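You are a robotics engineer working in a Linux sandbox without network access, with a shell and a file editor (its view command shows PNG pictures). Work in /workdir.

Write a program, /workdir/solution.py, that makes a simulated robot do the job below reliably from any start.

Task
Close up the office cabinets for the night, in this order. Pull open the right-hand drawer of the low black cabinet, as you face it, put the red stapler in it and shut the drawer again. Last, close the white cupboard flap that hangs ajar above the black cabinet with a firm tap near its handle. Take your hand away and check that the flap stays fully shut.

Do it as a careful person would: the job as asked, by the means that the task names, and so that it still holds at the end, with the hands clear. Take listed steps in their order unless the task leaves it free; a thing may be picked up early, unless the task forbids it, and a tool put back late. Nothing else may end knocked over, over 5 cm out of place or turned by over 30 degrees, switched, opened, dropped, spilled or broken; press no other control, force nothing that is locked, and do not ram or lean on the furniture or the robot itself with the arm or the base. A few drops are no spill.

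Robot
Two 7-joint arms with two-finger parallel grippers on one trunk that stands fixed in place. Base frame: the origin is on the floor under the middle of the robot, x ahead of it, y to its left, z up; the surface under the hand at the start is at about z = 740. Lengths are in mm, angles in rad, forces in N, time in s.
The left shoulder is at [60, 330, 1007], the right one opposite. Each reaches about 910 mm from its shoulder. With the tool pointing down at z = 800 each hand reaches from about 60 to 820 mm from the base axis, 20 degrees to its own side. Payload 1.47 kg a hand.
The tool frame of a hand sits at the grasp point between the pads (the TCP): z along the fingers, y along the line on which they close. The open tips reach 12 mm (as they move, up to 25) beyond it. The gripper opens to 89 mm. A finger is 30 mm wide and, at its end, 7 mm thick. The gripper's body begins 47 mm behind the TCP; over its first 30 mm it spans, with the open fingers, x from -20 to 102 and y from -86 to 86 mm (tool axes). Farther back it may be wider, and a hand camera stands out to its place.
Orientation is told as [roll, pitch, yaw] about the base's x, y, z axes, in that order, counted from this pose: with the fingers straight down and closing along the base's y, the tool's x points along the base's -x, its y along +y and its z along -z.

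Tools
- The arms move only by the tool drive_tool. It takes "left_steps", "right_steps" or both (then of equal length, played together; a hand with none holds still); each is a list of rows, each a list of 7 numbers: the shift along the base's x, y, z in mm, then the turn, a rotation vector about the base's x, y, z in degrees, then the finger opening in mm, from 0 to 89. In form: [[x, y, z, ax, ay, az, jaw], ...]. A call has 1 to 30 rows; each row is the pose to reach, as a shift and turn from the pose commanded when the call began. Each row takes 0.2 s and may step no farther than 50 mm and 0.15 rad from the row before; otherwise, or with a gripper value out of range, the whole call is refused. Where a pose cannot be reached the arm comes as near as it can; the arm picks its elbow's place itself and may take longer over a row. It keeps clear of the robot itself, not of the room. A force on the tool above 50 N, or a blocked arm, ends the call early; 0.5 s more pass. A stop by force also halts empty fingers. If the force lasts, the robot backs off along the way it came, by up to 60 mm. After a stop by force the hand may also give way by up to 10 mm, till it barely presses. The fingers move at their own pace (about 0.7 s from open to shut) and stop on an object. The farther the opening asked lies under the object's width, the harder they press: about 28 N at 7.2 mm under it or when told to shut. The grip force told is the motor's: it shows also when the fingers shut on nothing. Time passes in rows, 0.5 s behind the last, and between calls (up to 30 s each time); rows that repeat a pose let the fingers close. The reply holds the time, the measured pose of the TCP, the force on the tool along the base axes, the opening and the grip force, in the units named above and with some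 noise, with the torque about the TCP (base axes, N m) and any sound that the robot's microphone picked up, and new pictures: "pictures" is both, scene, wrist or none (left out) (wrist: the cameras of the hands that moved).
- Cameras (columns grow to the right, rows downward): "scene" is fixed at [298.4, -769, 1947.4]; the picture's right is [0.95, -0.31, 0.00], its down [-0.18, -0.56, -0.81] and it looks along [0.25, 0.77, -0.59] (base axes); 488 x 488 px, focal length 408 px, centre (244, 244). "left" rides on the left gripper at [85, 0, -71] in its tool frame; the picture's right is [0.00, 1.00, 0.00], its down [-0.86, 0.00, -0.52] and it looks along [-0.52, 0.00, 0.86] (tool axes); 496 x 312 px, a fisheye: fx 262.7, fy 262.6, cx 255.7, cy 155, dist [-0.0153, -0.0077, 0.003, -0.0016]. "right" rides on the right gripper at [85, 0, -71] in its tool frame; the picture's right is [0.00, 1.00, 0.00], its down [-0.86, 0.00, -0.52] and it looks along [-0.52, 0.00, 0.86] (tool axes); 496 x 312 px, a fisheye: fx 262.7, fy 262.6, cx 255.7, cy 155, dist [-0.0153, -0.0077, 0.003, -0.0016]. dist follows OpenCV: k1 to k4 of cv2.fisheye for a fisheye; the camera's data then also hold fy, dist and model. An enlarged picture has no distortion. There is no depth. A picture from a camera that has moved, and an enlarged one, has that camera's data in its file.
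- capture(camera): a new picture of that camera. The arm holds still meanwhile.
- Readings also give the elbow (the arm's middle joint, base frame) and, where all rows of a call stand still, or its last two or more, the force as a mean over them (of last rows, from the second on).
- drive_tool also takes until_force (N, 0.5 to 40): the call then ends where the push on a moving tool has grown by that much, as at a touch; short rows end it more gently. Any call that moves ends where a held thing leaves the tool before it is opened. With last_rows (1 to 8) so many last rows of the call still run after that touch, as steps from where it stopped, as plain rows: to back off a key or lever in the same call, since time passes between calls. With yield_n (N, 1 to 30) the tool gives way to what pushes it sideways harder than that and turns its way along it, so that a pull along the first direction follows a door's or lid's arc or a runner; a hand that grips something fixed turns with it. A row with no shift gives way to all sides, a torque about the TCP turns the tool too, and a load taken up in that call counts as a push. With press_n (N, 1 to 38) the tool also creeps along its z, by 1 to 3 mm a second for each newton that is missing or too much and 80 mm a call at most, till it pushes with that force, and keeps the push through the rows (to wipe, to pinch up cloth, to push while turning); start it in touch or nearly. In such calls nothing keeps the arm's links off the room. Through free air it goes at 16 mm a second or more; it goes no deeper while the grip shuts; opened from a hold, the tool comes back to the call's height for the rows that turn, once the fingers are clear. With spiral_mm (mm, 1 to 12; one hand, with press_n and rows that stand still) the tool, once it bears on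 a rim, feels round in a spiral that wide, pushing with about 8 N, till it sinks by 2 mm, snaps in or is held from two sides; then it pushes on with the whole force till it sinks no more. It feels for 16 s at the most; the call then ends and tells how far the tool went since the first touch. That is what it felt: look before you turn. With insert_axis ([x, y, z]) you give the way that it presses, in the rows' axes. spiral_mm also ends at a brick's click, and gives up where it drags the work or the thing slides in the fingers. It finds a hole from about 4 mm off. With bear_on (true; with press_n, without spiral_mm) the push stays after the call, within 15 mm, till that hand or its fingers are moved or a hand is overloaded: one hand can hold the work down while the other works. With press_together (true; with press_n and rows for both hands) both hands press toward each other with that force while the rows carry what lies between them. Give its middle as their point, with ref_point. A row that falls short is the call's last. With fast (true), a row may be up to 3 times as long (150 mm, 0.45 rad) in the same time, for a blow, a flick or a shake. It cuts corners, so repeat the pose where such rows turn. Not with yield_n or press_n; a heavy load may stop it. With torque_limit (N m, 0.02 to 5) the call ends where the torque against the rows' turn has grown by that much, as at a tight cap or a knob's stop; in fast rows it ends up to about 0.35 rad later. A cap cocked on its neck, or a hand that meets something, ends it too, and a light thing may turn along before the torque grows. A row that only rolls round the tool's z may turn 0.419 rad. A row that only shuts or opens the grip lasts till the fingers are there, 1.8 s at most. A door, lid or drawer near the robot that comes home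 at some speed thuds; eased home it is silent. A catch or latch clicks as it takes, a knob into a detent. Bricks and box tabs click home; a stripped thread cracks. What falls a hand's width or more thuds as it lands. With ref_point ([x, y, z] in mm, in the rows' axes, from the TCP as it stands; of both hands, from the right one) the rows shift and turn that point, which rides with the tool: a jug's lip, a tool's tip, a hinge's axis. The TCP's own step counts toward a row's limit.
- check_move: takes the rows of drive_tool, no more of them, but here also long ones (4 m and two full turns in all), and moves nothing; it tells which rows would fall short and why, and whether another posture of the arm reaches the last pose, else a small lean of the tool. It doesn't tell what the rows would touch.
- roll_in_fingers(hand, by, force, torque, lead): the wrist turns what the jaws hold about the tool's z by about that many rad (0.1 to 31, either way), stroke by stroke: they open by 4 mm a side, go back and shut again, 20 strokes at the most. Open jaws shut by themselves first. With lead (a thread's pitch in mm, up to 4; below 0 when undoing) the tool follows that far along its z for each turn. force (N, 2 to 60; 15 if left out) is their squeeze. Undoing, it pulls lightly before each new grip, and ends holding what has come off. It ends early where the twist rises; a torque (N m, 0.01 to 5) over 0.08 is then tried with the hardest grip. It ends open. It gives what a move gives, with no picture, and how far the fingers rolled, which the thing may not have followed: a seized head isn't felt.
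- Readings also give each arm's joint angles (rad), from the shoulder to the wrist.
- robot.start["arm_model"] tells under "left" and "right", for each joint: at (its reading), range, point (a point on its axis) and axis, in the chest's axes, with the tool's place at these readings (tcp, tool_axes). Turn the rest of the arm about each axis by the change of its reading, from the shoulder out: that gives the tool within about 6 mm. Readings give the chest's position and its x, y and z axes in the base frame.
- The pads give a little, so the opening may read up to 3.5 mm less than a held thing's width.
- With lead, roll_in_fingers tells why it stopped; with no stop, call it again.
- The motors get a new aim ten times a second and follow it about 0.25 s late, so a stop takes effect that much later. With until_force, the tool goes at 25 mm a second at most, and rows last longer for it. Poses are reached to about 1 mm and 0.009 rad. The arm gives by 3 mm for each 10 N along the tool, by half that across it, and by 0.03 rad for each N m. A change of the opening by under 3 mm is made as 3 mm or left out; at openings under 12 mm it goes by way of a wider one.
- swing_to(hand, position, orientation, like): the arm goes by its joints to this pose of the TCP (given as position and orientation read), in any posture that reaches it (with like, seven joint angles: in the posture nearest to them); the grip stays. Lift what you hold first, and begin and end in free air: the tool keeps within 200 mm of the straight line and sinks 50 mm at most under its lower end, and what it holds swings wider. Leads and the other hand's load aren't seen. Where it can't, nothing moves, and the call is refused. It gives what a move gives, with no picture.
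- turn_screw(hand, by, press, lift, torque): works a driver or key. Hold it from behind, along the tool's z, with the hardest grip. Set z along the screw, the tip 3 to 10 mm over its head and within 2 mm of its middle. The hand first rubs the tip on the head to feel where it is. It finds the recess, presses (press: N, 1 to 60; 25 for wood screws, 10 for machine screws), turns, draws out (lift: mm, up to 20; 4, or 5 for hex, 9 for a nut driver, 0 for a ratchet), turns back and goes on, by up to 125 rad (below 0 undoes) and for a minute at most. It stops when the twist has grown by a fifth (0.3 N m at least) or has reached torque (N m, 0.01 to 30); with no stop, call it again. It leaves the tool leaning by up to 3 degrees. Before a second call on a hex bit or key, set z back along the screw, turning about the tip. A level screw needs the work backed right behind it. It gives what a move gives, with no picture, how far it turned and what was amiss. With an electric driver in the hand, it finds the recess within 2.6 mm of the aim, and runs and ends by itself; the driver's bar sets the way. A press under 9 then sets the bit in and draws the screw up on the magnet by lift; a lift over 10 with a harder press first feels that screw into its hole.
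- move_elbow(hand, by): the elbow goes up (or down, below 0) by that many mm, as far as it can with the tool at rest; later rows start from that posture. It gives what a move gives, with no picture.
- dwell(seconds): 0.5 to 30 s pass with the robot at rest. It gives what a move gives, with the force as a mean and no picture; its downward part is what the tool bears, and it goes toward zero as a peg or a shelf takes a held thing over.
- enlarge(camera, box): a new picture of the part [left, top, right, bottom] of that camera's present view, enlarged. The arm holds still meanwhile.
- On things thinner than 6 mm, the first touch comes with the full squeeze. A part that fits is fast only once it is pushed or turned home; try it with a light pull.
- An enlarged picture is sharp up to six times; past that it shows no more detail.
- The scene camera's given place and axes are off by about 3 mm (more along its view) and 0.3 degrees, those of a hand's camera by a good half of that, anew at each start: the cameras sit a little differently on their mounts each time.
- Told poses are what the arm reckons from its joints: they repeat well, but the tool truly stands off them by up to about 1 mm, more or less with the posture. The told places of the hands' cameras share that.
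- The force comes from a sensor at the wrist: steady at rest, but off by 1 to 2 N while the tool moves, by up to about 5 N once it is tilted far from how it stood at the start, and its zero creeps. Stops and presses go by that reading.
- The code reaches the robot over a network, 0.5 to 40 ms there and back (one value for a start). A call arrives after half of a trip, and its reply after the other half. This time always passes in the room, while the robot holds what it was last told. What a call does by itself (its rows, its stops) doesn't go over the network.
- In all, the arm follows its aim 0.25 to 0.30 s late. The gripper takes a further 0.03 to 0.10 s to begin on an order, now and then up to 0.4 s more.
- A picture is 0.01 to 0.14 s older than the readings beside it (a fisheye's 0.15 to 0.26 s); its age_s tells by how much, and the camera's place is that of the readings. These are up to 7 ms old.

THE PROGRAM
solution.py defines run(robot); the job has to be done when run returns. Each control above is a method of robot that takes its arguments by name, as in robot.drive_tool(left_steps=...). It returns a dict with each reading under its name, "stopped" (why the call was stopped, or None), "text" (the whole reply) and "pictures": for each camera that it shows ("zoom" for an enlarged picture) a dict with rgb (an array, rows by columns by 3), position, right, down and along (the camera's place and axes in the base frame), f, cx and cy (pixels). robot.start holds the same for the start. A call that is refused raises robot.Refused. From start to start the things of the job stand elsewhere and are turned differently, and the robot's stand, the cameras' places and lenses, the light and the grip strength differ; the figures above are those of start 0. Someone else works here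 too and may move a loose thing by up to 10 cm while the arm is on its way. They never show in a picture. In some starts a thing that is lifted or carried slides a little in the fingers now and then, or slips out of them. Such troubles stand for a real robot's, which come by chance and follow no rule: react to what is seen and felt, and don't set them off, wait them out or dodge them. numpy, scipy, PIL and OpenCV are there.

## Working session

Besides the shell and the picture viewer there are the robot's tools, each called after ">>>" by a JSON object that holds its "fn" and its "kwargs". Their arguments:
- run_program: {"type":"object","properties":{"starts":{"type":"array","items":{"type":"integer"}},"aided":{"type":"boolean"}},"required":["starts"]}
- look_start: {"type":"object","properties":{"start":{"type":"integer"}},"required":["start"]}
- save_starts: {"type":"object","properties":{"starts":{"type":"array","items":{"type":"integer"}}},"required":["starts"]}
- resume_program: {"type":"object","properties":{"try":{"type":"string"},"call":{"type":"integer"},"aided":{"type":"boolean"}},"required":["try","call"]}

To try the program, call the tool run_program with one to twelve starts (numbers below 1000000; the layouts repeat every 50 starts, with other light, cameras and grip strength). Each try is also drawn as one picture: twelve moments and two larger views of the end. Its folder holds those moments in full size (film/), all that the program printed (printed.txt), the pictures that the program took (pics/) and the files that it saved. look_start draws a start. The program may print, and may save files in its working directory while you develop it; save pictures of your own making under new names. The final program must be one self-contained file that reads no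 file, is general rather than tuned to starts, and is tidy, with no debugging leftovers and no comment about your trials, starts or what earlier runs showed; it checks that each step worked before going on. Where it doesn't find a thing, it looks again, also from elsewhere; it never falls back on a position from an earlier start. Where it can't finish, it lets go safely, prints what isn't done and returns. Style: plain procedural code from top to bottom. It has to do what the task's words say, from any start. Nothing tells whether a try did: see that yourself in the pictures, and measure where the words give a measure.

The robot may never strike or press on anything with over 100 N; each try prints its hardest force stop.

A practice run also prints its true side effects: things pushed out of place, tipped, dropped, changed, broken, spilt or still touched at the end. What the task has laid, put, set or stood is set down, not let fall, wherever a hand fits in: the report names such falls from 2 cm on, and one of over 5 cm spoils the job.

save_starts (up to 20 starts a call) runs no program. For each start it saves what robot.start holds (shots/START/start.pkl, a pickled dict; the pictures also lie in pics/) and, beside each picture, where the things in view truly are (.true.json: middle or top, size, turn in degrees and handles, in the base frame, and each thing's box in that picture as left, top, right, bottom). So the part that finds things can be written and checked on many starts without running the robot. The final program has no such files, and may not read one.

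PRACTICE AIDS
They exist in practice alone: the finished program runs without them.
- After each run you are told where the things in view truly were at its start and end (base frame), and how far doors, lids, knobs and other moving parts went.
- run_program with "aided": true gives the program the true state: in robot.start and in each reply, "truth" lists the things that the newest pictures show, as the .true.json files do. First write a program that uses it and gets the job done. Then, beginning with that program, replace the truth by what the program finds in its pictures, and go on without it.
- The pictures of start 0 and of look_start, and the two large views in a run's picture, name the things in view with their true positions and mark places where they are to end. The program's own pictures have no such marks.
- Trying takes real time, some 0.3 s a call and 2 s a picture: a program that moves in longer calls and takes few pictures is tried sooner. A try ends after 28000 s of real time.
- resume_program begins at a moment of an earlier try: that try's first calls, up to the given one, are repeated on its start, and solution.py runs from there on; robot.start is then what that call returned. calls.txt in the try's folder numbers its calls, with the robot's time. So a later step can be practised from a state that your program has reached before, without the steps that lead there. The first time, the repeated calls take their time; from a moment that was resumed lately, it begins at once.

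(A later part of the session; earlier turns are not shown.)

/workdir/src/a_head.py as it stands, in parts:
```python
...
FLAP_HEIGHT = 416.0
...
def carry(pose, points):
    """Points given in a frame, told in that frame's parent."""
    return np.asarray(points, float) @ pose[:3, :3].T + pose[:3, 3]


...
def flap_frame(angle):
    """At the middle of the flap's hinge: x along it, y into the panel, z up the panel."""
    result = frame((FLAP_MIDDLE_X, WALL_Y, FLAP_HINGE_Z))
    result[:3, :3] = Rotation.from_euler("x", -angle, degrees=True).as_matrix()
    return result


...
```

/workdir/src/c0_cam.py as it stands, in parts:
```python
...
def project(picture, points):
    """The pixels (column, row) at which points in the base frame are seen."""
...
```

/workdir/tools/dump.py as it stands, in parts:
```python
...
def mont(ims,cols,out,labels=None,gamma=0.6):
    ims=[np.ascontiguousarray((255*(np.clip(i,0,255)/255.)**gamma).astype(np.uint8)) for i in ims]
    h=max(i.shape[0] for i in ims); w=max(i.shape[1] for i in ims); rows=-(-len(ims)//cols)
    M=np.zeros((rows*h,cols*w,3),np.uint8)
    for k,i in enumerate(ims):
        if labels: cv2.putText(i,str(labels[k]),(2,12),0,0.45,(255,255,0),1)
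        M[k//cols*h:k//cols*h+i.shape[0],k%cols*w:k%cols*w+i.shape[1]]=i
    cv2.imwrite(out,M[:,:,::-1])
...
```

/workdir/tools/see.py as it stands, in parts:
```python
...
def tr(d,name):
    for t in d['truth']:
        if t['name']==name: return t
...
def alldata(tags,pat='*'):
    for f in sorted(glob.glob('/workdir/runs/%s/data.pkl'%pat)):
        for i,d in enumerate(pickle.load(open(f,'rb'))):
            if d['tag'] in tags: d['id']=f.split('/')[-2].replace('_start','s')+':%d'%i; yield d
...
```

```bash
cd /workdir; cat src/b_move.py src/c0_cam.py src/c1_cab.py
```

```text
# ---------------------------------------------------------------- moving

TOOL_AT_ZERO = np.diag([-1.0, 1.0, -1.0])
TRAVEL_Z = 1120.0
OVERVIEW = hand_pose((-90, -100, 1190), 45, 30)


def told_pose(job, side="left"):
    """A tool's measured pose in the base frame."""
    pose = frame(job.now[side + "_position"])
    pose[:3, :3] = Rotation.from_euler("xyz", job.now[side + "_orientation"]).as_matrix() @ TOOL_AT_ZERO
    return pose


def hand(job):
    """The left tool's measured pose in the cabinet's frame."""
    return np.linalg.inv(job.cabinet) @ told_pose(job)


def joints_now(job, side="left"):
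    return np.array(job.now[side + "_joint angles"])


def force_now(job):
    return np.array(job.now["left_force"]) @ job.cabinet[:3, :3]


def play(job, side, steps, jaw, **options):
    """Drive a tool over steps in the base frame. Returns why it was stopped, or None."""
    start = told_pose(job, side)
    for first in range(0, len(steps), 30):
        part = steps[first:first + 30]
        rows = [np.r_[step[:3, 3] - start[:3, 3], np.degrees(turn_between(start, step)), jaw].tolist()
                for step in part]
        job.now = job.robot.drive_tool(**{side + "_steps": rows}, **options)
        if job.now["stopped"]:
            break
        start = part[-1]
    return job.now["stopped"]


def drive(job, poses, step=40.0, **options):
    """Drive the left tool through poses in the cabinet's frame."""
    steps = steps_through(told_pose(job), [job.cabinet @ pose for pose in poses], step)
    return play(job, "left", steps, job.jaw, **options)


def set_jaw(job, opening, **options):
    """Open or shut the fingers with the tool at rest. Returns the opening reached."""
    job.jaw = float(opening)
    play(job, "left", [told_pose(job)] * 3, job.jaw, **options)
    return job.now["left_grip_width"]


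def supposing(job, **changes):
    """A copy of what is known, with changes, to plan a later move in."""
    return SimpleNamespace(**{**vars(job), **changes})


def ways_to(job, goal, lead_in):
    """Lists of poses that end at goal, the plainest first. Some go by the lead-in poses."""
    here = hand(job)
    up = [shifted(pose, (0, 0, max(0.0, TRAVEL_Z - pose[2, 3]))) for pose in (here, goal)]
    yield [goal]
    if lead_in:
        yield [*lead_in, goal]
    yield [up[0], goal]
    yield [*up, goal]
    yield [up[0], OVERVIEW, *lead_in, goal]
    halfway = shifted(here, (goal[:3, 3] - here[:3, 3]) / 2 + (0, -60, -20))
    for roll in (-90, 90):
        yield [halfway @ frame(heading=roll), *lead_in, goal]


def detours_to(job, goal):
    """Ways to goal by one pose that is drawn at random near the middle of the straight way."""
    steps, chance = steps_through(hand(job), [goal], 10.0), np.random.default_rng(0)
    for roll in (0, 180) * 20:
        middle = shifted(steps[len(steps) // 2], chance.normal((0, -30, 30), 70))
        yield [middle @ frame(heading=roll), goal]


def first_clear(job, ways, jaw, without=()):
    """The first way that is clear and the joints at its end, or (None, None)."""
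    for way in ways:
        joints = rehearse(job, joints_now(job), way, jaw, without)
        if joints is not None:
            return way, joints
    return None, None


def plan_way(job, goal, jaw, lead_in=()):
    return first_clear(job, ways_to(job, goal, lead_in), jaw)


def follow(job, way, jaw=None):
    """Drive along a planned way through free air and make sure that the tool got there."""
    job.jaw = job.jaw if jaw is None else float(jaw)
    stopped = drive(job, way)
    if stopped or np.linalg.norm(hand(job)[:3, 3] - way[-1][:3, 3]) > 6:
        raise Trouble("the arm did not get to its place" + (f": {stopped}" if stopped else ""))


def travel(job, goal):
    """Go to goal and open the fingers. False, with nothing moved, if there is no clear way."""
    way, _ = first_clear(job, chain(ways_to(job, goal, ()), detours_to(job, goal)), 89.0)
    if way:
        follow(job, way, 89.0)
    return way is not None


def go_to_overview(job):
    """Go to where the hand's camera overlooks the cabinet, in the posture it had there first."""
    if not travel(job, OVERVIEW):
        raise Trouble("there is no clear way for the arm")
    joints, boxes = joints_now(job), obstacles(job)
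    if job.posture is None:
        job.posture = joints
    swing = (body_balls(job.arms["left"], between, job.jaw) for between in np.linspace(joints, job.posture, 20))
    if np.abs(joints - job.posture).max() > 0.25 and all(gap(boxes, *balls) > LEAST_GAP for balls in swing):
        with suppress(job.robot.Refused):
            job.now = job.robot.swing_to(hand="left", position=list(job.now["left_position"]),
                                         orientation=list(job.now["left_orientation"]),
                                         like=job.posture.tolist())


def withdraw(job, ways, without):
    """Draw the hand back from the things named in without, by the first clear way."""
    way, _ = first_clear(job, ways, job.jaw, without)
    if way:
        follow(job, way)


def park_right_arm(job):
    """Turn the right arm outward about its shoulder, out of the way and out of the view."""
    shoulder, pose = job.arms["right"].points[0], told_pose(job, "right")
    arc = [frame(shoulder, -turn) @ shifted(pose, -shoulder) for turn in (25, 50)]
    play(job, "right", steps_through(pose, arc), 89.0, pictures="scene")


# ---------------------------------------------------------------- pictures

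RED = np.array([1.0, -1.0, 0.0])
BLUE = np.array([0.0, -1.2, 1.0])


def camera_axes(picture):
    return np.array([picture["right"], picture["down"], picture["along"]])


def bent(picture, angle):
    """How far from the centre, in focal lengths, a ray at this angle meets the picture."""
    if picture.get("model") != "fisheye":
        return np.tan(np.minimum(angle, 1.5))
    angle = np.minimum(angle, 1.5)
    return angle * np.polyval([*picture["dist"][::-1], 1.0], angle ** 2)


def project(picture, points):
    """The pixels (column, row) at which points in the base frame are seen."""
    local = (points - picture["position"]) @ camera_axes(picture).T
    aside = np.hypot(local[..., 0], local[..., 1]) + 1e-9
    scale = bent(picture, np.arctan2(aside, local[..., 2])) / aside
    focal = np.array([picture["f"], picture.get("fy", picture["f"])])
    return local[..., :2] * scale[..., None] * focal + (picture["cx"] - 0.5, picture["cy"] - 0.5)


def sight_lines(picture, pixels):
    """Unit directions in the base frame along which these pixels look."""
    focal = np.array([picture["f"], picture.get("fy", picture["f"])])
    flat = (pixels - np.array([picture["cx"] - 0.5, picture["cy"] - 0.5])) / focal
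    aside = np.linalg.norm(flat, axis=-1, keepdims=True) + 1e-9
    angles = np.linspace(0, 1.4, 500)
    angle = np.interp(aside, bent(picture, angles), angles)
    return np.concatenate([flat / aside * np.sin(angle), np.cos(angle)], -1) @ camera_axes(picture)


def hidden_by_arms(job, picture):
    """Which pixels the arms and fingers may cover, and the picture's rim."""
    height, width = picture["rgb"].shape[:2]
    lines = sight_lines(picture, np.dstack(np.meshgrid(np.arange(width), np.arange(height))))
    hidden = np.ones((height, width), bool)
    hidden[1:-1, 1:-1] = False
    for side, arm in job.arms.items():
        middles, radii = body_balls(arm, joints_now(job, side), job.now[side + "_grip_width"])
        middles += (told_pose(job, side) - tool_pose(arm, joints_now(job, side)))[:3, 3]
        for middle, radius in zip(middles - picture["position"], radii):
            if np.linalg.norm(middle) > 2 * radius:
                hidden |= lines @ middle > np.sqrt(middle @ middle - radius ** 2)
    return cv2.dilate(hidden.astype(np.uint8), np.ones((7, 7))) > 0


def coloured_patches(picture, colour):
    """The border pixels of the patches of a colour (weights of red, green, blue), strongest first."""
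    rgb = cv2.GaussianBlur(picture["rgb"].astype(np.float32), (0, 0), 0.9)
    excess = rgb @ colour
    cores, count = ndimage.label(ndimage.binary_opening(excess > 0.25 * (rgb.max(2) + 12), iterations=2))
    weights = ndimage.sum(excess, cores, np.arange(1, count + 1))
    for label in np.argsort(-weights)[:6] + 1:
        core = cores == label
        level = np.percentile(excess[core], 70)
        patches = ndimage.label(ndimage.binary_opening(excess > 0.45 * level, np.ones((3, 3))))[0]
        patch = patches == patches[core].max()
        if 80 < patch.sum() < patch.size / 3:
            yield np.argwhere(patch & ~ndimage.binary_erosion(patch))[:, ::-1]


def outline_of(job, picture, pixels, hidden):
    """How far a patch reaches in each direction across the line of sight to it.

    Directions in which something hidden may be cutting the patch short are marked as cut.
    """
    lines = sight_lines(picture, pixels) @ job.cabinet[:3, :3]
    sight = lines.mean(0) / np.linalg.norm(lines.mean(0))
    lengthwise = np.linalg.svd(lines - np.outer(lines @ sight, sight), full_matrices=False)[2][0]
    around = np.radians(np.arange(0, 360, 10))
    directions = np.outer(np.cos(around), lengthwise) + np.outer(np.sin(around), np.cross(sight, lengthwise))
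    reach = lines @ directions.T / (lines @ sight)[:, None]
    outermost = reach > reach.max(0) - 1 / picture["f"]
    return SimpleNamespace(eye=carry(np.linalg.inv(job.cabinet), picture["position"]), sight=sight,
                           lengthwise=lengthwise, directions=directions, reach=reach.max(0),
                           cut=outermost[hidden[pixels[:, 1], pixels[:, 0]]].any(0))


def outline_misfit(outline, points):
    """By how many mm the hull of the points stands out from the outline, in each direction."""
    lines = points - outline.eye
    depth = np.maximum(lines @ outline.sight, 20)
    misfit = ((lines @ outline.directions.T / depth[:, None]).max(0) - outline.reach) * depth.mean()
    return np.where(outline.cut, np.minimum(misfit, 0), misfit)


# ---------------------------------------------------------------- finding the cabinet

SHADES = {"counter": 0.25, "fronts": 0.0, "papers": 0.55, "binders": 0.45, "archive": 0.2, "cupboards": 1.0,
          "flap": 1.0, "wall": 1.0, "tall cupboard": 1.0, "bottles": 0.85, "side table": 0.3}
OTHER_SHADE = 0.35


def log_brightness(picture, blur):
    return np.log(cv2.GaussianBlur(picture["rgb"].mean(2).astype(np.float32), (0, 0), blur) + 6)


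def shade_samples(job, picture, spacing):
    """The eye, and a grid of sight lines past the arms with the standardised brightness on each."""
    free = np.argwhere(~hidden_by_arms(job, picture)[spacing // 2::spacing, spacing // 2::spacing])
    rows, columns = (free * spacing + spacing // 2).T
    brightness = log_brightness(picture, spacing / 4)[rows, columns]
    return (picture["position"], sight_lines(picture, np.c_[columns, rows]),
            (brightness - brightness.mean()) / brightness.std())


def likeness(boxes, samples, places, heading):
    """For each place of the cabinet, how well its dark and white parts match the picture."""
    eye, lines, brightness = samples
    turn, nearest, shades = frame(heading=heading)[:3, :3], np.inf, OTHER_SHADE
    for to_box, low, high, shade in zip(*boxes, SHADES.values()):
        eyes = carry(to_box, (eye - places) @ turn).T[:, :, None]
        slowness = 1 / (to_box[:3, :3] @ turn.T @ lines.T + 1e-9)[:, None]
        first, second = ((side[:, None, None] - eyes) * slowness for side in (low, high))
        enter, leave = np.minimum(first, second).max(0), np.maximum(first, second).min(0)
        hit = (0 < enter) & (enter < leave) & (enter < nearest)
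        nearest, shades = np.where(hit, enter, nearest), np.where(hit, shade, shades)
    return shades @ brightness / len(brightness) / (shades.std(1) + 0.02)


def rough_cabinet(job, picture):
    """The cabinet's frame to a few cm from the room's dark and white parts, and how well they match."""
    room = room_boxes(job)
    boxes = packed([room[name] for name in SHADES])
    coarse, fine = (shade_samples(job, picture, spacing) for spacing in (20, 5))
    stands = np.array(list(product(range(-900, 301, 60), range(-800, -300, 60), [0])))
    guesses = []
    for heading in range(-120, 121, 6):
        places = carry(frame(heading=heading), -stands)
        scores = likeness(boxes, coarse, places, heading)
        guesses.append((-scores.max(), *places[scores.argmax(), :2], heading))
    fits = [minimize(lambda guess: -likeness(boxes, fine, np.array([[*guess[:2], 0]]), guess[2])[0], first,
                     method="Nelder-Mead", options={"initial_simplex": first + np.diag([40, 40, 4, 0])[:, :3],
                                                    "xatol": 0.5, "fatol": 1e-3})
            for first in np.array(sorted(guesses))[:4, 1:]]
    best = min(fits, key=lambda fit: fit.fun)
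    return frame((*best.x[:2], 0), best.x[2]), -best.fun
```

```bash
cd /workdir; cat src/c2_fit.py src/c_aided.py src/d_steps.py
```

```text
def brightness_at(picture, image, points):
    pixels = project(picture, points)
    return ndimage.map_coordinates(image, [pixels[..., 1], pixels[..., 0]], order=1, mode="nearest")


def handle_contrast(job, picture, image, guesses):
    """How clearly a bright bow handle stands out at each guess of (x, y, heading)."""
    bar = [((x, 0, HANDLE_Z), (0, 11, 0)) for x in np.linspace(-88, 88, 17)]
    posts = [((x, y, HANDLE_Z), (11, 0, 0)) for x in (-100, 100) for y in (11, 15, 19, 23, 27)]
    middles, aside = np.array(bar + posts).transpose(1, 0, 2)
    points = np.array([middles, middles - aside, middles + aside])
    turns = Rotation.from_euler("z", guesses[:, 2:], degrees=True).as_matrix()
    points = np.einsum("gij,spj->sgpi", turns, points) + (guesses * (1, 1, 0))[:, None]
    on, *beside = brightness_at(picture, image, carry(job.cabinet, points))
    return (on - np.maximum(*beside)).mean(1)


def see_handle(job, picture, xs, ys, headings):
    """The drawer handle's (x, y, heading) near these guesses, or None."""
    image, guesses = log_brightness(picture, 1.2), np.array(list(product(xs, ys, headings)), float)
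    first = guesses[handle_contrast(job, picture, image, guesses).argmax()]
    fit = minimize(lambda guess: -handle_contrast(job, picture, image, guess[None])[0], first, method="Nelder-Mead",
                   options={"initial_simplex": first + np.diag([2, 2, 1, 0])[:, :3], "xatol": 0.05})
    return fit.x, -fit.fun


# ---------------------------------------------------------------- finding the stapler and the hole punch

# The red arm's cross-sections from mouth to hinge: x, half width, z of bottom, shoulder and top.
RED_ARM_SECTIONS = [(-67, 7, 48, 55, 56), (-60, 14.5, 49, 55, 59), (-32, 17, 45, 54, 59), (0, 17.6, 40, 52, 57.5),
                    (35, 17, 35, 46, 51), (67, 15, 31, 39.5, 43), (71, 7, 32, 40, 41)]
RED_ARM = np.array([(x, side * share * half, z) for x, half, *heights in RED_ARM_SECTIONS
                    for share, z in zip((1, 1, 0.55), heights) for side in (-1, 1)])


def resting(roll):
    """The stapler's frame when it rests at the origin, upright (roll 0) or on a side (roll 90)."""
    pose = frame((0, 0, 19 if roll else 25))
    pose[:3, :3] = Rotation.from_euler("x", roll, degrees=True).as_matrix()
    return pose @ frame((0, 0, -25))


def fit_outline(outline, shape, rest, surface):
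    """The poses of a shape resting on a surface that fit the outline, end for end, with their misfits."""
    points = carry(rest, shape)
    ends = outline.sight + 0.01 * np.outer((-1, 1), outline.lengthwise)
    ends = outline.eye + ends * (surface + points[:, 2].mean() - outline.eye[2]) / np.minimum(ends[:, 2:], -0.05)
    along = np.degrees(np.arctan2(*(ends[1] - ends[0])[1::-1]))
    for heading in (along, along + 180):
        middle = ends.mean(0) - carry(frame(heading=heading), points.mean(0))
        fit = least_squares(lambda guess: outline_misfit(outline, carry(frame((*guess[:2], surface), guess[2]), points)),
                            (*middle[:2], heading), max_nfev=30)
        yield np.sqrt(np.sum(fit.fun ** 2) / max(1, np.sum(~outline.cut))), frame((*fit.x[:2], surface), fit.x[2]) @ rest

DATA=[]
def grab(job,tag,box=None,cam='left'):
    if box is None: r=job.robot.capture(camera=cam); pic=r['pictures'][cam]
    else: r=job.robot.enlarge(camera=cam,box=box); pic=r['pictures']['zoom']
    job.now={**job.now,'truth':r['truth']}
    DATA.append(dict(tag=tag,pic=pic,truth=r['truth'],cabinet=job.cabinet,now={k:v for k,v in job.now.items() if k not in('pictures','arm_model')})); pickle.dump(DATA,open('data.pkl','wb'))
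    show(job,tag)
def find_cabinet(job):
    j=devjob(job.robot); job.cabinet,job.punch,job.stapler=j.cabinet,j.punch,j.stapler
    DATA.append(dict(tag='scene',pic=job.now['pictures']['scene'],truth=job.now['truth'],cabinet=job.cabinet,now={k:v for k,v in job.now.items() if k not in('pictures','arm_model')}))
    go_to_overview(job); grab(job,'over')
def handle_offset(job):
    return (0,0,0)
def measure_drawer(job):
    assert travel(job,shifted(OVERVIEW,(0,-job.drawer_out*0.7,0))); grab(job,'drawer'); job.drawer_out=truth(job,'right base drawer')['now']
def see_stapler(job):
    grab(job,'see'); return true_stapler(job)
def find_stapler(job):
    go_to_overview(job); log('posture',joints_now(job),job.posture,job.now['text'][-200:].replace('\n','|') if 'stops' in job.now['text'] else ''); grab(job,'find'); job.stapler=true_stapler(job); s=job.stapler; print('stapler',s[:3,3].round(),round(heading_of(s)),truth(job,'stapler')['tilt'],end='; ')
def measure_flap(job):
    assert any(travel(job,hand_pose((x,-30,1490),h,0)) for x,h in((-400,80),(-330,80),(-300,70))); grab(job,'flap'); job.flap_angle=truth(job,'right cupboard flap')['now']; print('flap',job.flap_angle,end='; ')


# ---------------------------------------------------------------- the drawer

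DRAWER_PARTS = ("drawer front", "drawer handle", "drawer left", "drawer right", "drawer floor")
DRAWER_OPEN = 300.0
HANDLE_JAW = 38.0


def off_the_handle(grip):
    """The way back from the drawer's handle and up over the drawer."""
    back = shifted(backed(grip, 45), (0, 0, 5))
    return [back, shifted(back, (-40, 0, 60)), shifted(back, (-60, 0, 160))]


def plan_slide(job, target):
    """A way to the drawer's handle, and a grip on it that can take the drawer to target."""
    after = supposing(job, drawer_out=target)
    for pitch, heading, x in product((20, 30, 10), (70, 60, 80, 50), (-50, -70, 0)):
        grip = backed(hand_pose((x, -job.drawer_out, HANDLE_Z), heading, pitch, 90), 9)
        end = shifted(grip, (0, job.drawer_out - target, 0))
        way, joints = plan_way(job, backed(grip, 50), HANDLE_JAW, off_the_handle(grip)[:0:-1])
        joints = rehearse(job, joints, [grip, end], HANDLE_JAW, DRAWER_PARTS)
        if rehearse(after, joints, off_the_handle(end), HANDLE_JAW, ("drawer handle",)) is not None:
            return way, grip
    raise Trouble("the drawer's handle is out of reach")


def slide_drawer(job, target, overrun, force):
    """Take the handle, slide the drawer till it is out by target, let go and look where it is."""
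    way, grip = plan_slide(job, target)
    follow(job, way, HANDLE_JAW)
    drive(job, [grip], until_force=8)
    if 5 < set_jaw(job, 0, yield_n=4) < 16:
        end = shifted(hand(job), (0, job.drawer_out - target + overrun, 0))
        drive(job, [end], 15.0, until_force=force)
        job.drawer_out = max(0.0, job.drawer_out + grip[1, 3] - hand(job)[1, 3])
    set_jaw(job, HANDLE_JAW)
    withdraw(job, [off_the_handle(hand(job)), off_the_handle(hand(job))[:1]], ("drawer handle",))
    measure_drawer(job)


def open_drawer(job):
    for _ in range(3):
        slide_drawer(job, DRAWER_OPEN, overrun=0, force=25)
        if job.drawer_out > DRAWER_OPEN - 25:
            return
    raise Trouble("the drawer did not open")


def shut_drawer(job):
    for _ in range(3):
        slide_drawer(job, 0.0, overrun=15, force=12)
        if job.drawer_out < 3:
            return
    raise Trouble("the drawer did not shut")


# ---------------------------------------------------------------- the stapler

STAPLER_JAW = 80.0
CARRY_HEIGHT = 22.0
RED_ARM_MIDDLE = np.array([0.0, 0.0, 47.0])
RED_ARM_AXIS = np.array([0.993, 0.0, -0.12])


def within_reach(job, pose):
    """Whether the wrist can be near enough to the shoulder for this pose."""
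    wrist = job.cabinet @ backed(pose, 247)
    offset = wrist[:3, 3] - job.arms["left"].points[0]
    along = offset @ wrist[:3, 2]
    return np.hypot(along, np.sqrt(offset @ offset - along ** 2) - 76) < 641


def hand_clear(job, boxes, pose, balls):
    return gap(boxes, carry(job.cabinet @ pose, balls[:, :3]), balls[:, 3]) > LEAST_GAP


def stapler_grips(job):
    """Grips on the stapler's red arm that the hand fits into, the best first.

    The pads always lie along the stapler. To reach far, the hand leans over, so that
    they pinch the arm from corner to corner.
    """
    axis = job.stapler[:3, :3] @ RED_ARM_AXIS
    boxes, balls, grips = obstacles(job, ("stapler",)), hand_balls(STAPLER_JAW), []
    for heading, pitch, offset in product(range(-40, 121, 10), (85, 72, 62, 54, 48, 43, 38, 33, 28),
                                          (0, -15, 15, -30, 30, -45, 45)):
        grip = hand_pose(carry(job.stapler, RED_ARM_MIDDLE + offset * RED_ARM_AXIS), heading, pitch)
        across = np.cross(grip[:3, 2], axis)
        across *= np.copysign(1 / np.linalg.norm(across), across @ grip[:3, 1])
        twist = np.degrees(np.arccos(min(1.0, across @ grip[:3, 1])))
        lean = np.degrees(np.arcsin(abs(across[2])))
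        grip[:3, :2] = np.column_stack([np.cross(across, grip[:3, 2]), across])
        grip = backed(grip, min(10.0, lean / 3))
        if lean < 52 and within_reach(job, shifted(grip, (0, 0, CARRY_HEIGHT))):
            cost = lean ** 2 / 30 + abs(offset) + max(0, 60 - pitch) + twist / 6 + abs(heading - 35) / 10
            grips.append((cost, grip))
    grips.sort(key=lambda entry: entry[0])
    return (grip for _, grip in grips if hand_clear(job, boxes, grip, balls))


def stapler_balls(hold):
    """The stapler as balls in the tool's axes; hold is the tool's pose in the stapler's frame."""
    middles = list(product(np.linspace(-58, 58, 6), [0], (24, 42)))
    return np.c_[carry(np.linalg.inv(hold), middles), np.full(len(middles), 24)]


def off_the_stapler(grip, distance=70.0):
    """The way back from a grip on the stapler, to where the fingers are clear of it."""
    return [backed(grip, distance / 2), shifted(backed(grip, distance), (0, 0, distance / 3.5))]


def plan_carry(job, joints, grip):
    """The poses that take the gripped stapler to the drawer's floor, or None."""
    hold = np.linalg.inv(job.stapler) @ grip
    load, balls = stapler_balls(hold), hand_balls(STAPLER_JAW)
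    boxes = obstacles(job, ("stapler",))
    lifted = shifted(grip, (0, 0, CARRY_HEIGHT))
    joints = rehearse(job, joints, [lifted], STAPLER_WIDTH, ("stapler",))
    middle = (70 - job.drawer_out + 15) / 2
    spots = product((0, -40, 40, -80, 80), (0, -20, 20, -40), range(-90, 91, 15))
    for x, y, turn in sorted(spots, key=lambda s: abs(s[0]) + 2 * abs(s[1]) + abs(s[2])):
        spot = frame((x, middle + y, DRAWER_FLOOR_Z), heading_of(job.stapler) + turn)
        down = spot @ hold
        if not (within_reach(job, down) and hand_clear(job, boxes, down, balls + (0, 0, 0, 6))
                and hand_clear(job, boxes, shifted(down, (0, 0, 60)), load + (0, 0, 0, 20))
                and hand_clear(job, boxes, shifted(down, (0, 0, 110)), load + (0, 0, 0, 20))):
            continue
        over = shifted(down, (0, 0, lifted[2, 3] - down[2, 3]))
        way = [over, shifted(down, (0, 0, min(40.0, over[2, 3] - down[2, 3])))]
        there = rehearse(job, joints, way, STAPLER_WIDTH, ("stapler",), load)
        if rehearse(job, there, [down, *off_the_stapler(down)], STAPLER_JAW, ("stapler",)) is not None:
            return [lifted, *way, down]
    return None


def plan_stapler(job):
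    """A way to the stapler, a grip on it and the poses that carry it into the drawer."""
    for grip in islice(stapler_grips(job), 60):
        near, ready = off_the_stapler(grip)
        way, joints = plan_way(job, ready, STAPLER_JAW)
        joints = rehearse(job, joints, [near, grip], STAPLER_JAW, ("stapler",))
        carrying = joints is not None and plan_carry(job, joints, grip)
        if carrying:
            return way, grip, carrying
    raise Trouble("the stapler is out of reach")


def holding_stapler(job):
    return job.jaw == 0 and 25 < job.now["left_grip_width"] < 55


def stapler_stayed(job):
    """Look at the stapler from where the hand is; False if it is no longer where it was."""
    before, seen = job.stapler, see_stapler(job)
    if seen is None:
        return False
    job.stapler = seen
    ends = [(-STAPLER_LENGTH / 2, 0, 0), (STAPLER_LENGTH / 2, 0, 0)]
    return np.linalg.norm(carry(seen, ends) - carry(before, ends), axis=1).max() < 10


def take_stapler(job, hold):
    """Close in on the stapler, looking before each step, and grip it. True if it is held."""
    for distance in (35, 0):
        if not stapler_stayed(job) or drive(job, [backed(job.stapler @ hold, distance)], until_force=4):
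            return False
    if not stapler_stayed(job):
        return False
    set_jaw(job, 0)
    return holding_stapler(job) and stapler_stayed(job)


def let_go(job):
    """Lower the stapler, if it is held, till it rests; then open the fingers and draw back."""
    if holding_stapler(job):
        drive(job, [shifted(hand(job), (0, 0, DRAWER_FLOOR_Z + 30 - hand(job)[2, 3]))], 10.0, until_force=4)
    set_jaw(job, STAPLER_JAW)
    withdraw(job, [off_the_stapler(hand(job), distance) for distance in (70, 50, 30)], ("stapler",))


def move_stapler(job):
    """One go at taking the stapler and setting it down in the drawer."""
    way, grip, carrying = plan_stapler(job)
    hold = np.linalg.inv(job.stapler) @ grip
    follow(job, way, STAPLER_JAW)
    if take_stapler(job, hold):
        for pose in carrying[:-1]:
            if drive(job, [pose], 25.0) or not holding_stapler(job):
                break
        job.stapler = carrying[-1] @ np.linalg.inv(hold)
    let_go(job)


def put_stapler_away(job):
    find_stapler(job)
    for _ in range(8):
        move_stapler(job)
        find_stapler(job)
        if job.stapler[2, 3] < COUNTER_Z - 50:
            job.stapler = None
            return
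    raise Trouble("the stapler could not be set down in the drawer")


# ---------------------------------------------------------------- the flap

TAP_DOWN = 305.0
TAP_RUN_UP = 25.0
FLAP_PARTS = ("flap", "flap handle", "cupboards")


def plan_tap(job, follow_through):
    """A way to the flap, and the end of a stroke just past the shut flap above its handle."""
    for heading, pitch, x in product((80, 70, 60), (0, -8), (-15, -45)):
        first, last = (carry(flap_frame(angle), (x, 0, -TAP_DOWN)) for angle in (job.flap_angle, 0))
        direction = flap_frame(job.flap_angle / 2)[:3, 1]
        pose = hand_pose((0, 0, 0), heading, pitch)
        corners = carry(pose, list(product((-15, 15), (-7, 7), [25])))
        pose = shifted(pose, (0, -corners[:, 1].max(), 0))
        ready = shifted(pose, first - TAP_RUN_UP * direction)
        end = shifted(pose, last + follow_through * direction)
        way, joints = plan_way(job, ready, job.jaw, [backed(ready, 50)])
        if rehearse(job, joints, [end], 0, FLAP_PARTS) is not None:
            return way, end
    raise Trouble("the flap is out of reach")


def tap_flap_shut(job):
    measure_flap(job)
    for follow_through in (18.0, 21.0, 24.0, 27.0):
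        way, end = plan_tap(job, follow_through)
        follow(job, way, 0)
        ready = told_pose(job)
        stroke = steps_through(ready, [job.cabinet @ end], 55.0)
        if play(job, "left", [*stroke, stroke[-1], *stroke[-2::-1], ready], 0.0, fast=True):
            follow(job, way[-1:])
        job.now = job.robot.dwell(seconds=2)
        measure_flap(job)
        if job.flap_angle < 0.5:
            return
    raise Trouble("the flap does not stay shut")


# ---------------------------------------------------------------- the job

def run(robot):
    arms = {side: upright_arm(robot.start, side) for side in ("left", "right")}
    job = SimpleNamespace(robot=robot, now=robot.start, arms=arms, jaw=89.0, cabinet=None,
                          posture=None,
                          drawer_out=0.0, flap_angle=20.0, stapler=None, punch=None)
    park_right_arm(job)
    find_cabinet(job)
    open_drawer(job)
    put_stapler_away(job)
    shut_drawer(job)
    tap_flap_shut(job)
```

```bash
cd /workdir; cat tools/dev.py tools/see.py tools/trace.py tools/dump.py tools/fake.py; cat tmp/t5.py tmp/t6.py; cat shots/0/pics/*scene*.true.json | head -c 3500
```

```text
np.set_printoptions(precision=2,suppress=True,linewidth=170)
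import pickle
def truth(job,name):
    for t in job.now.get('truth',[]):
        if t['name']==name: return t
def devjob(robot):
    st=robot.start; dr=[t for t in st['truth'] if t['name']=='right base drawer'][0]; n=np.array(dr['axis']); n/=np.linalg.norm(n)
    o=np.array(dr['handles'][0])-n*dr['now']; o[2]=0
    job=SimpleNamespace(robot=robot,now=st,arms={h:upright_arm(st,h) for h in('left','right')},cabinet=frame(o,np.degrees(np.arctan2(n[0],-n[1]))),drawer_out=0,flap_angle=20,punch=frame((-168,162,955),20),stapler=None,jaw=89.)
    job.stapler=true_stapler(job); return job
def true_stapler(job):
    t=truth(job,'stapler')
    return None if t is None else np.linalg.inv(job.cabinet)@frame(t['centre'][:2]+[t['foot_top_z'][0]],t['yaw'])
def show(job,tag):
    t=truth(job,'stapler'); s=true_stapler(job); r=job.now
    log(tag,'t',r['t'],hand(job)[:3,3],'F',force_now(job),'w',r['left_grip_width'],'q4 %.2f'%joints_now(job)[3],(r['stopped'] or '')[:90],[l for l in r['text'].split('\n') if not l.startswith(('left','right','chest','t:','pictures','stopped'))] or '',
      '' if t is None else ('stapler',s[:3,3].round().tolist(),round(heading_of(s)),t['tilt']),'' if truth(job,'stapler arm') is None else truth(job,'stapler arm')['now'])
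def devzoom(job,P,half):
    c=job.robot.start['pictures']['scene']; d=carry(job.cabinet,P)-c['position']; u=c['cx']+c['f']*(d@c['right'])/(d@c['along']); v=c['cy']+c['f']*(d@c['down'])/(d@c['along'])
    job.robot.enlarge(camera='scene',box=[int(max(0,u-half)),int(max(0,v-half)),int(min(488,u+half)),int(min(488,v+half))])
def leaning(point,along,heading,pitch):
    pose=hand_pose(point,heading,pitch); z=pose[:3,2]; y=np.cross(z,along); y/=np.linalg.norm(y)
    if y@pose[:3,1]<0: y=-y
    pose[:3,:3]=np.column_stack([np.cross(y,z),y,z]); return pose
import sys,pickle,glob,time,os,numpy as np
sys.path.insert(0,'/workdir/tools'); from dump import *
for f in os.environ.get('SRC','a_head b_move c0_cam').split(): exec(open('/workdir/src/%s.py'%f).read())
np.set_printoptions(precision=2,suppress=True,linewidth=170)
st=pickle.load(open('/workdir/shots/0/start.pkl','rb')); ARMS={h:upright_arm(st,h) for h in('left','right')}
def tr(d,name):
    for t in d['truth']:
        if t['name']==name: return t
def asjob(d):
    dr=tr(d,'right base drawer')
    return SimpleNamespace(now=d['now'],arms=ARMS,cabinet=d['cabinet'],drawer_out=dr['now'] if dr else 0,flap_angle=20,punch=None,stapler=None,jaw=89.)
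def true_pose(d):
    t=tr(d,'stapler'); a=tr(d,'stapler arm')
    if t is None: return None
    P=frame(t['centre'],t['yaw'])
    if t['tilt']>45:
        if a is None: return None
        P[:3,:3]=P[:3,:3]@Rotation.from_euler('x',-90*np.sign(a['axis'][2]),degrees=True).as_matrix()
    return np.linalg.inv(d['cabinet'])@P@frame((0,0,-16))
def alldata(tags,pat='*'):
    for f in sorted(glob.glob('/workdir/runs/%s/data.pkl'%pat)):
        for i,d in enumerate(pickle.load(open(f,'rb'))):
            if d['tag'] in tags: d['id']=f.split('/')[-2].replace('_start','s')+':%d'%i; yield d
def coloured_outlines(job,pic,c):
    h=hidden_by_arms(job,pic)
    return [outline_of(job,pic,px,h) for px in coloured_patches(pic,c)]
_play=play
_log=open('trace.txt','w')
def log(*a): print(*a,file=_log); _log.flush()
def play(job,side,steps,jaw,**o):
    s=_play(job,side,steps,jaw,**o)
    if job.cabinet is not None and side=='left':
        r=job.now; e=np.linalg.norm(told_pose(job)[:3,3]-steps[-1][:3,3])
        log('   play t%.0f n%d'%(r['t'],len(steps)),hand(job)[:3,3].round(),'miss %.0f'%e,'F',force_now(job).round(1),'w',r['left_grip_width'],'q',joints_now(job).round(1),o or '',(s or '')[:100],[l for l in r['text'].split('\n') if not l.startswith(('left','right','chest','t:','pictures','stopped'))] or '')
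    return s
import sys,pickle,numpy as np,cv2
def mont(ims,cols,out,labels=None,gamma=0.6):
    ims=[np.ascontiguousarray((255*(np.clip(i,0,255)/255.)**gamma).astype(np.uint8)) for i in ims]
    h=max(i.shape[0] for i in ims); w=max(i.shape[1] for i in ims); rows=-(-len(ims)//cols)
    M=np.zeros((rows*h,cols*w,3),np.uint8)
    for k,i in enumerate(ims):
        if labels: cv2.putText(i,str(labels[k]),(2,12),0,0.45,(255,255,0),1)
        M[k//cols*h:k//cols*h+i.shape[0],k%cols*w:k%cols*w+i.shape[1]]=i
    cv2.imwrite(out,M[:,:,::-1])
def load(run): return pickle.load(open('/workdir/runs/%s/data.pkl'%run,'rb'))
# kinematic stand-in for the robot, to test the planning offline
import sys,pickle,time,numpy as np
from multiprocessing import Pool
for f in('a_head','b_move','d_steps'): exec(open('/workdir/src/%s.py'%f).read())
np.set_printoptions(precision=2,suppress=True,linewidth=170)
STANDS={'A':((718,28),-45),'B':((754,-7),-45),'C':((683,-7),-45),'D':((438,528),0),'E':((438,478),0)}
st=pickle.load(open('/workdir/shots/0/start.pkl','rb'))
def setq(job,side,q):
    a=job.arms[side]; T=joint_moves(a.axes,a.points,q)[-1]@a.tool
    job.now={**job.now,side+'_joint angles':q,side+'_position':T[:3,3],side+'_orientation':Rotation.from_matrix(T[:3,:3]@TOOL_AT_ZERO).as_euler('xyz'),'stopped':None}
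def play(job,side,steps,jaw,**o):
    q=joints_now(job,side); W=job.W
    global JOINT_MARGIN,LEAST_ELBOW_BEND
    keep=JOINT_MARGIN,LEAST_ELBOW_BEND; JOINT_MARGIN,LEAST_ELBOW_BEND=0,0.5
    stopped=None
    try:
      for s in steps_through(told_pose(job,side),steps,25):
        if side=='left':
            h=np.linalg.inv(job.cabinet)@s
            if W.held is not None and 'until_force' in o and (h@W.held)[2,3]<DRAWER_FLOOR_Z-3: stopped='touch'; break
            if W.bar and h[1,3]>0: stopped='touch'; break
        q=next_posture(job.arms[side],q,s)
        if q is None: raise Trouble('FAKE: fell short')
        setq(job,side,q)
    finally: JOINT_MARGIN,LEAST_ELBOW_BEND=keep
    if side=='left':
        h=hand(job); w=jaw
        if o.get('fast'): W.flap=0
        if W.held is not None: W.stapler=h@W.held
        if W.bar: W.out=max(0,-h[1,3]-8)
        if jaw>0: W.held=None; W.bar=False
        elif abs(h[2,3]-HANDLE_Z)<10 and abs(h[1,3]+W.out)<20 and W.held is None: W.bar=True; w=11
        elif W.held is not None or np.linalg.norm(h[:3,3]-carry(W.stapler,(0,0,47)))<60: W.held=np.linalg.inv(h)@W.stapler; w=36; W.grip=h if W.grip is None else W.grip
        job.now['left_grip_width']=w; W.qs.append(q)
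    return stopped
def go(job,p):
    if not travel(job,p): raise Trouble('no way to view')
def find_stapler(job): go_to_overview(job); job.stapler=job.W.stapler
def see_stapler(job): return job.W.stapler
def measure_drawer(job): go(job,shifted(OVERVIEW,(0,-job.drawer_out*0.7,0))); job.drawer_out=job.W.out
def measure_flap(job):
    if not any(travel(job,hand_pose((x,-30,1490),h,0)) for x,h in((-400,80),(-330,80),(-300,70))): raise Trouble('no flap view')
    job.flap_angle=job.W.flap
def mk(stand,sp):
    (x,y),a=stand
    job=SimpleNamespace(now=dict(st),arms={h:upright_arm(st,h) for h in('left','right')},cabinet=frame((x,y,0),a),drawer_out=0,flap_angle=20,punch=frame((-168,162,955),20),stapler=frame((sp[0],sp[1],955),sp[2]),jaw=89.,posture=None,robot=SimpleNamespace())
    job.robot.dwell=lambda seconds: job.now
    job.robot.Refused=KeyError
    def swing_to(hand,position,orientation,like): setq(job,'left',np.array(like)); return job.now
    job.robot.swing_to=swing_to
    job.W=SimpleNamespace(held=None,bar=False,out=0,flap=20,stapler=job.stapler,grip=None,qs=[])
    return job
def one(arg):
    name,stand,sp=arg; job=mk(stand,sp); t=time.time()
    try:
        park_right_arm(job); go_to_overview(job); open_drawer(job); put_stapler_away(job); shut_drawer(job); tap_flap_shut(job); r='ok'
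    except Trouble as e: r=str(e)
    return name,tuple(np.round(sp).astype(int).tolist()),r,round(time.time()-t),round(float(np.abs(np.array(job.W.qs)[:,0]).max()),1)
def known():
    import json,glob
    out=[]
    for k in range(30):
        T=[t for f in glob.glob('/workdir/shots/%d/**/*scene*.true.json'%k,recursive=True) for t in json.load(open(f))['things']]
        dr=[t for t in T if t['name']=='right base drawer'][0]; s=[t for t in T if t['name']=='stapler'][0]
        n=np.array(dr['axis']); o=np.array(dr['handles'][0]); a=np.degrees(np.arctan2(n[0],-n[1]))
        p=np.linalg.inv(frame((o[0],o[1],0),a))@frame(s['centre'],s['yaw'])
        out.append((k,((o[0],o[1]),a),(p[0,3],p[1,3],heading_of(p))))
    return out
if __name__=='__main__':
    with Pool() as P:
        for r in P.imap(one,known()): print(r)
import os; os.environ['SRC']='a_head b_move c0_cam c1_cab c2_fit'
exec(open('/workdir/tools/see.py').read())
pat=sys.argv[1]
R=[]
for d in alldata(('over',),pat):
    job=asjob(d); job.cabinet=job.cabinet@frame((17,-22,0),3); t=time.time()
    g,c=see_handle(job,d['pic'],range(-60,61,4),range(-60,61,4),range(-8,9,2)); E=frame((17,-22,0),3)@frame((g[0],g[1],0),g[2]); R.append((E[0,3],E[1,3],heading_of(E),c))
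R=np.array(R); print(R.T.round(1),'\nmean',R.mean(0),'std',R.std(0),'min c',R[:,3].min(),time.time()-t)
R=[]
for d in alldata(('drawer',),pat):
    job=asjob(d); g,c=see_handle(job,d['pic'],range(-12,13,4),range(-380,21,3),[0]); R.append((g[0],g[1]+job.drawer_out,g[2],c,job.drawer_out))
R=np.array(R)
for m in(R[:,4]>100,R[:,4]<100): print('mean',R[m].mean(0),'std',R[m].std(0),'min c',R[m,3].min())
R=[]
for d in alldata(('find',),pat):
    job=asjob(d); g,c=see_handle(job,d['pic'],range(-60,61,4),range(-60,61,4),range(-8,9,2)); R.append(c)
print('no handle there',np.max(R))
import os; os.environ['SRC']='a_head b_move c0_cam c1_cab c2_fit'
exec(open('/workdir/tools/see.py').read())
for d in alldata(('find','see'),sys.argv[1]):
    P=true_pose(d); job=asjob(d)
    if P is None: continue
    c=carry(P,(0,0,47)); O=[o for o in coloured_outlines(job,d['pic'],RED) if np.linalg.norm(np.cross(c-o.eye,o.sight))<50]
    if not O: print(d['id'],'none'); continue
    o=O[0]; t=time.time(); F=[(m,roll,s,p) for s in(955,812) for roll in(0,90,-90) for m,p in fit_outline(o,RED_ARM,resting(roll),s)]; F.sort(key=lambda f:f[0])
    err=lambda p:np.linalg.norm(carry(p,RED_ARM)-carry(P,RED_ARM),axis=1).max()
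    good=min(F,key=lambda f:err(f[3])); bad=[f for f in F if f is not good][0]
    if good[0]>bad[0]*0.7 or abs(P[2,2])<.5 or err(good[3])>8: print(d['id'],d['tag'],'side' if abs(P[2,2])<.5 else 'up','z%.0f'%P[2,3],'cut',o.cut.sum(),'good %.2f err %.0f'%(good[0],err(good[3])),'| rival %.2f'%bad[0],bad[1:3],'err %.0f'%err(bad[3]), 'WRONG' if bad[0]<good[0] else '')
print(time.time()-t)
{"time_s": 0.0, "things": [{"name": "right base drawer", "centre": [864.0, 174.0, 841.0], "handles": [[718.0, 28.0, 858.0]], "moves": "slides", "axis": [-0.71, -0.71, 0.0], "now": 0.0, "shut_open": [0.0, 374.0], "box": [238, 315, 358, 384]}, {"name": "stapler", "centre": [824.0, 18.0, 971.0], "size": [150.0, 38.0, 32.0], "yaw": 133.0, "tilt": 0, "foot_top_z": [955.0, 987.0], "box": [301, 318, 347, 340]}, {"name": "right cupboard flap", "centre": [687.0, 285.0, 1580.0], "handles": [[623.0, 222.0, 1452.0]], "moves": "turns", "axis": [-0.71, 0.71, 0.0], "pivot": [517.0, 542.0, 1778.0], "now": 20.0, "shut_open": [0.0, 85.0], "box": [162, 23, 392, 213]}, {"name": "price list", "centre": [544.0, 375.0, 959.0], "size": [150.0, 210.0, 8.0], "yaw": 39.0, "tilt": 0, "foot_top_z": [955.0, 963.0], "box": [177, 257, 246, 300]}, {"name": "colour meter", "centre": [442.0, -397.0, 855.0], "size": [137.0, 180.0, 230.0], "yaw": -105.0, "tilt": 0, "foot_top_z": [740.0, 970.0], "box": [226, 472, 288, 488]}, {"name": "service log", "centre": [283.0, 636.0, 961.0], "size": [200.0, 280.0, 12.0], "yaw": 45.0, "tilt": 0, "foot_top_z": [955.0, 967.0], "box": [89, 228, 176, 275]}, {"name": "hole punch lever", "centre": [710.0, 252.0, 1013.0], "handles": [[699.0, 228.0, 1027.0]], "moves": "turns", "axis": [0.91, -0.42, 0.0], "pivot": [726.0, 288.0, 989.0], "now": -0.0, "shut_open": [0.0, 16.0], "box": [249, 273, 281,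 283]}]}
```

View /workdir/start0/pics/000_scene.png

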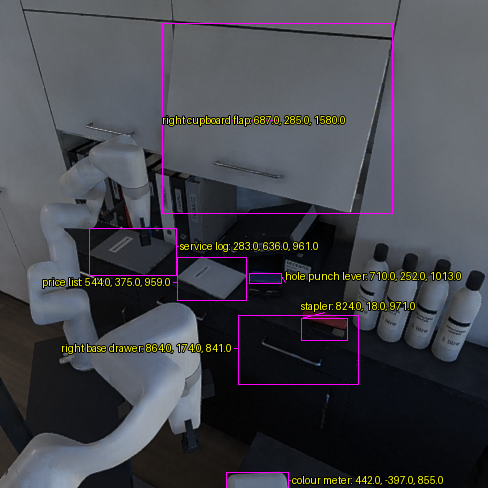

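```bash
cd /workdir; cat > tmp/t7.py <<'E'
exec(open('/workdir/tools/see.py').read())
D=list(alldata(('flap',),'015*'))
print(len(D),[(d['id'],tr(d,'right cupboard flap')['now']) for d in D])
ims=[]
for d in D[:6]:
    im=d['pic']['rgb'].copy(); a=tr(d,'right cupboard flap')['now']
    P=carry(d['cabinet']@flap_frame(a),[(x,0,-FLAP_HEIGHT) for x in np.linspace(-302,302,15)])
    Q=carry(d['cabinet']@flap_frame(0),[(x,0,-FLAP_HEIGHT) for x in np.linspace(-600,-310,8)])
    for u,v in project(d['pic'],np.vstack([P,Q])):
        if 0<=u<496 and 0<=v<312: im[int(round(v)),int(round(u))]=(255,0,0)
    ims.append(im)
mont(ims,2,'/workdir/tmp/m.png',[d['id'] for d in D[:6]],0.8)
E
python3 tmp/t7.py
```

```text
12 [('015s13:10', 20.0), ('015s13:11', -0.0), ('015s15:23', 20.0), ('015s15:24', 0.0), ('015s29:10', 20.0), ('015s29:11', 0.0), ('015s5:10', 20.0), ('015s5:11', 0.0), ('015s7:10', 20.0), ('015s7:11', 0.0), ('015s9:10', 20.0), ('015s9:11', -0.0)]Traceback (most recent call last):
  File "/workdir/tmp/t7.py", line 10, in <module>
    if 0<=u<496 and 0<=v<312: im[int(round(v)),int(round(u))]=(255,0,0)
                              ~~^^^^^^^^^^^^^^^^^^^^^^^^^^^^^
IndexError: index 496 is out of bounds for axis 1 with size 496
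```

View /workdir/tmp/m.png

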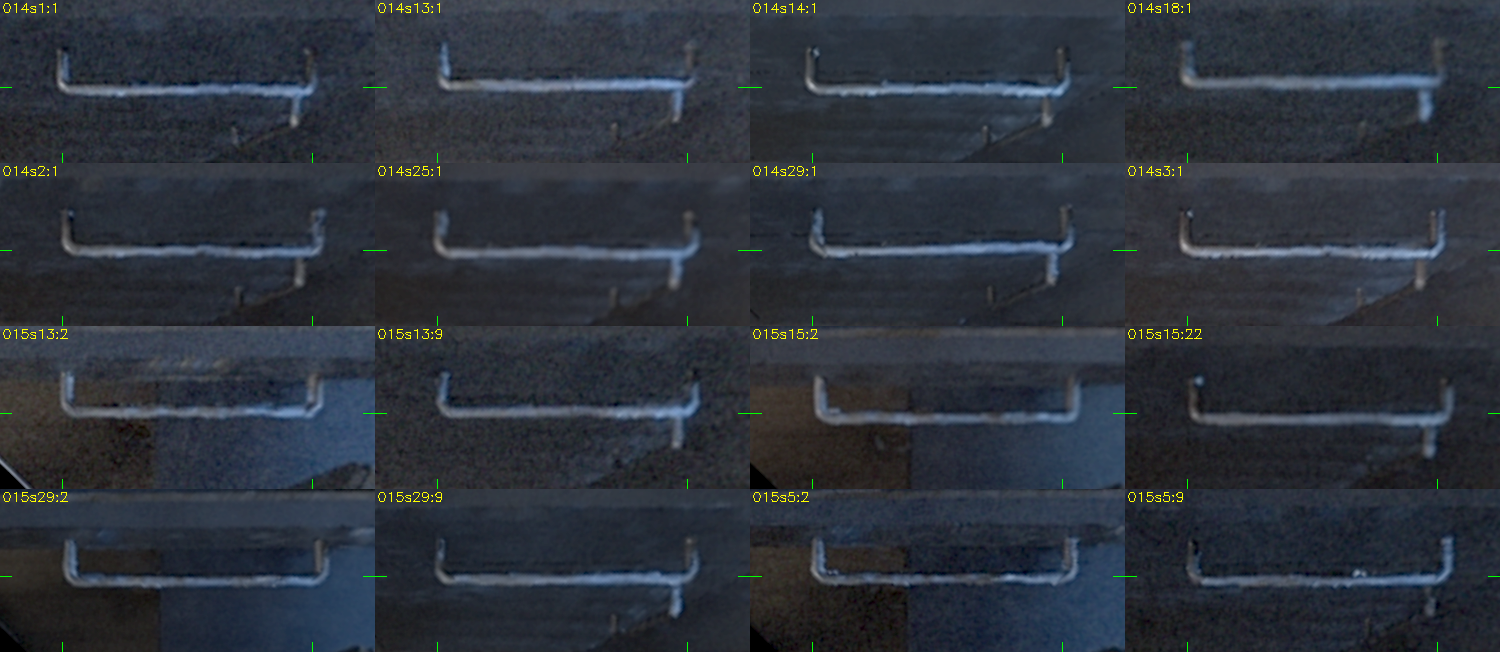

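```bash
cd /workdir; sed -i 's/u<496 and 0<=v<312/u<495 and 0<=v<311/' tmp/t7.py; python3 tmp/t7.py
```

```text
12 [('015s13:10', 20.0), ('015s13:11', -0.0), ('015s15:23', 20.0), ('015s15:24', 0.0), ('015s29:10', 20.0), ('015s29:11', 0.0), ('015s5:10', 20.0), ('015s5:11', 0.0), ('015s7:10', 20.0), ('015s7:11', 0.0), ('015s9:10', 20.0), ('015s9:11', -0.0)]
```

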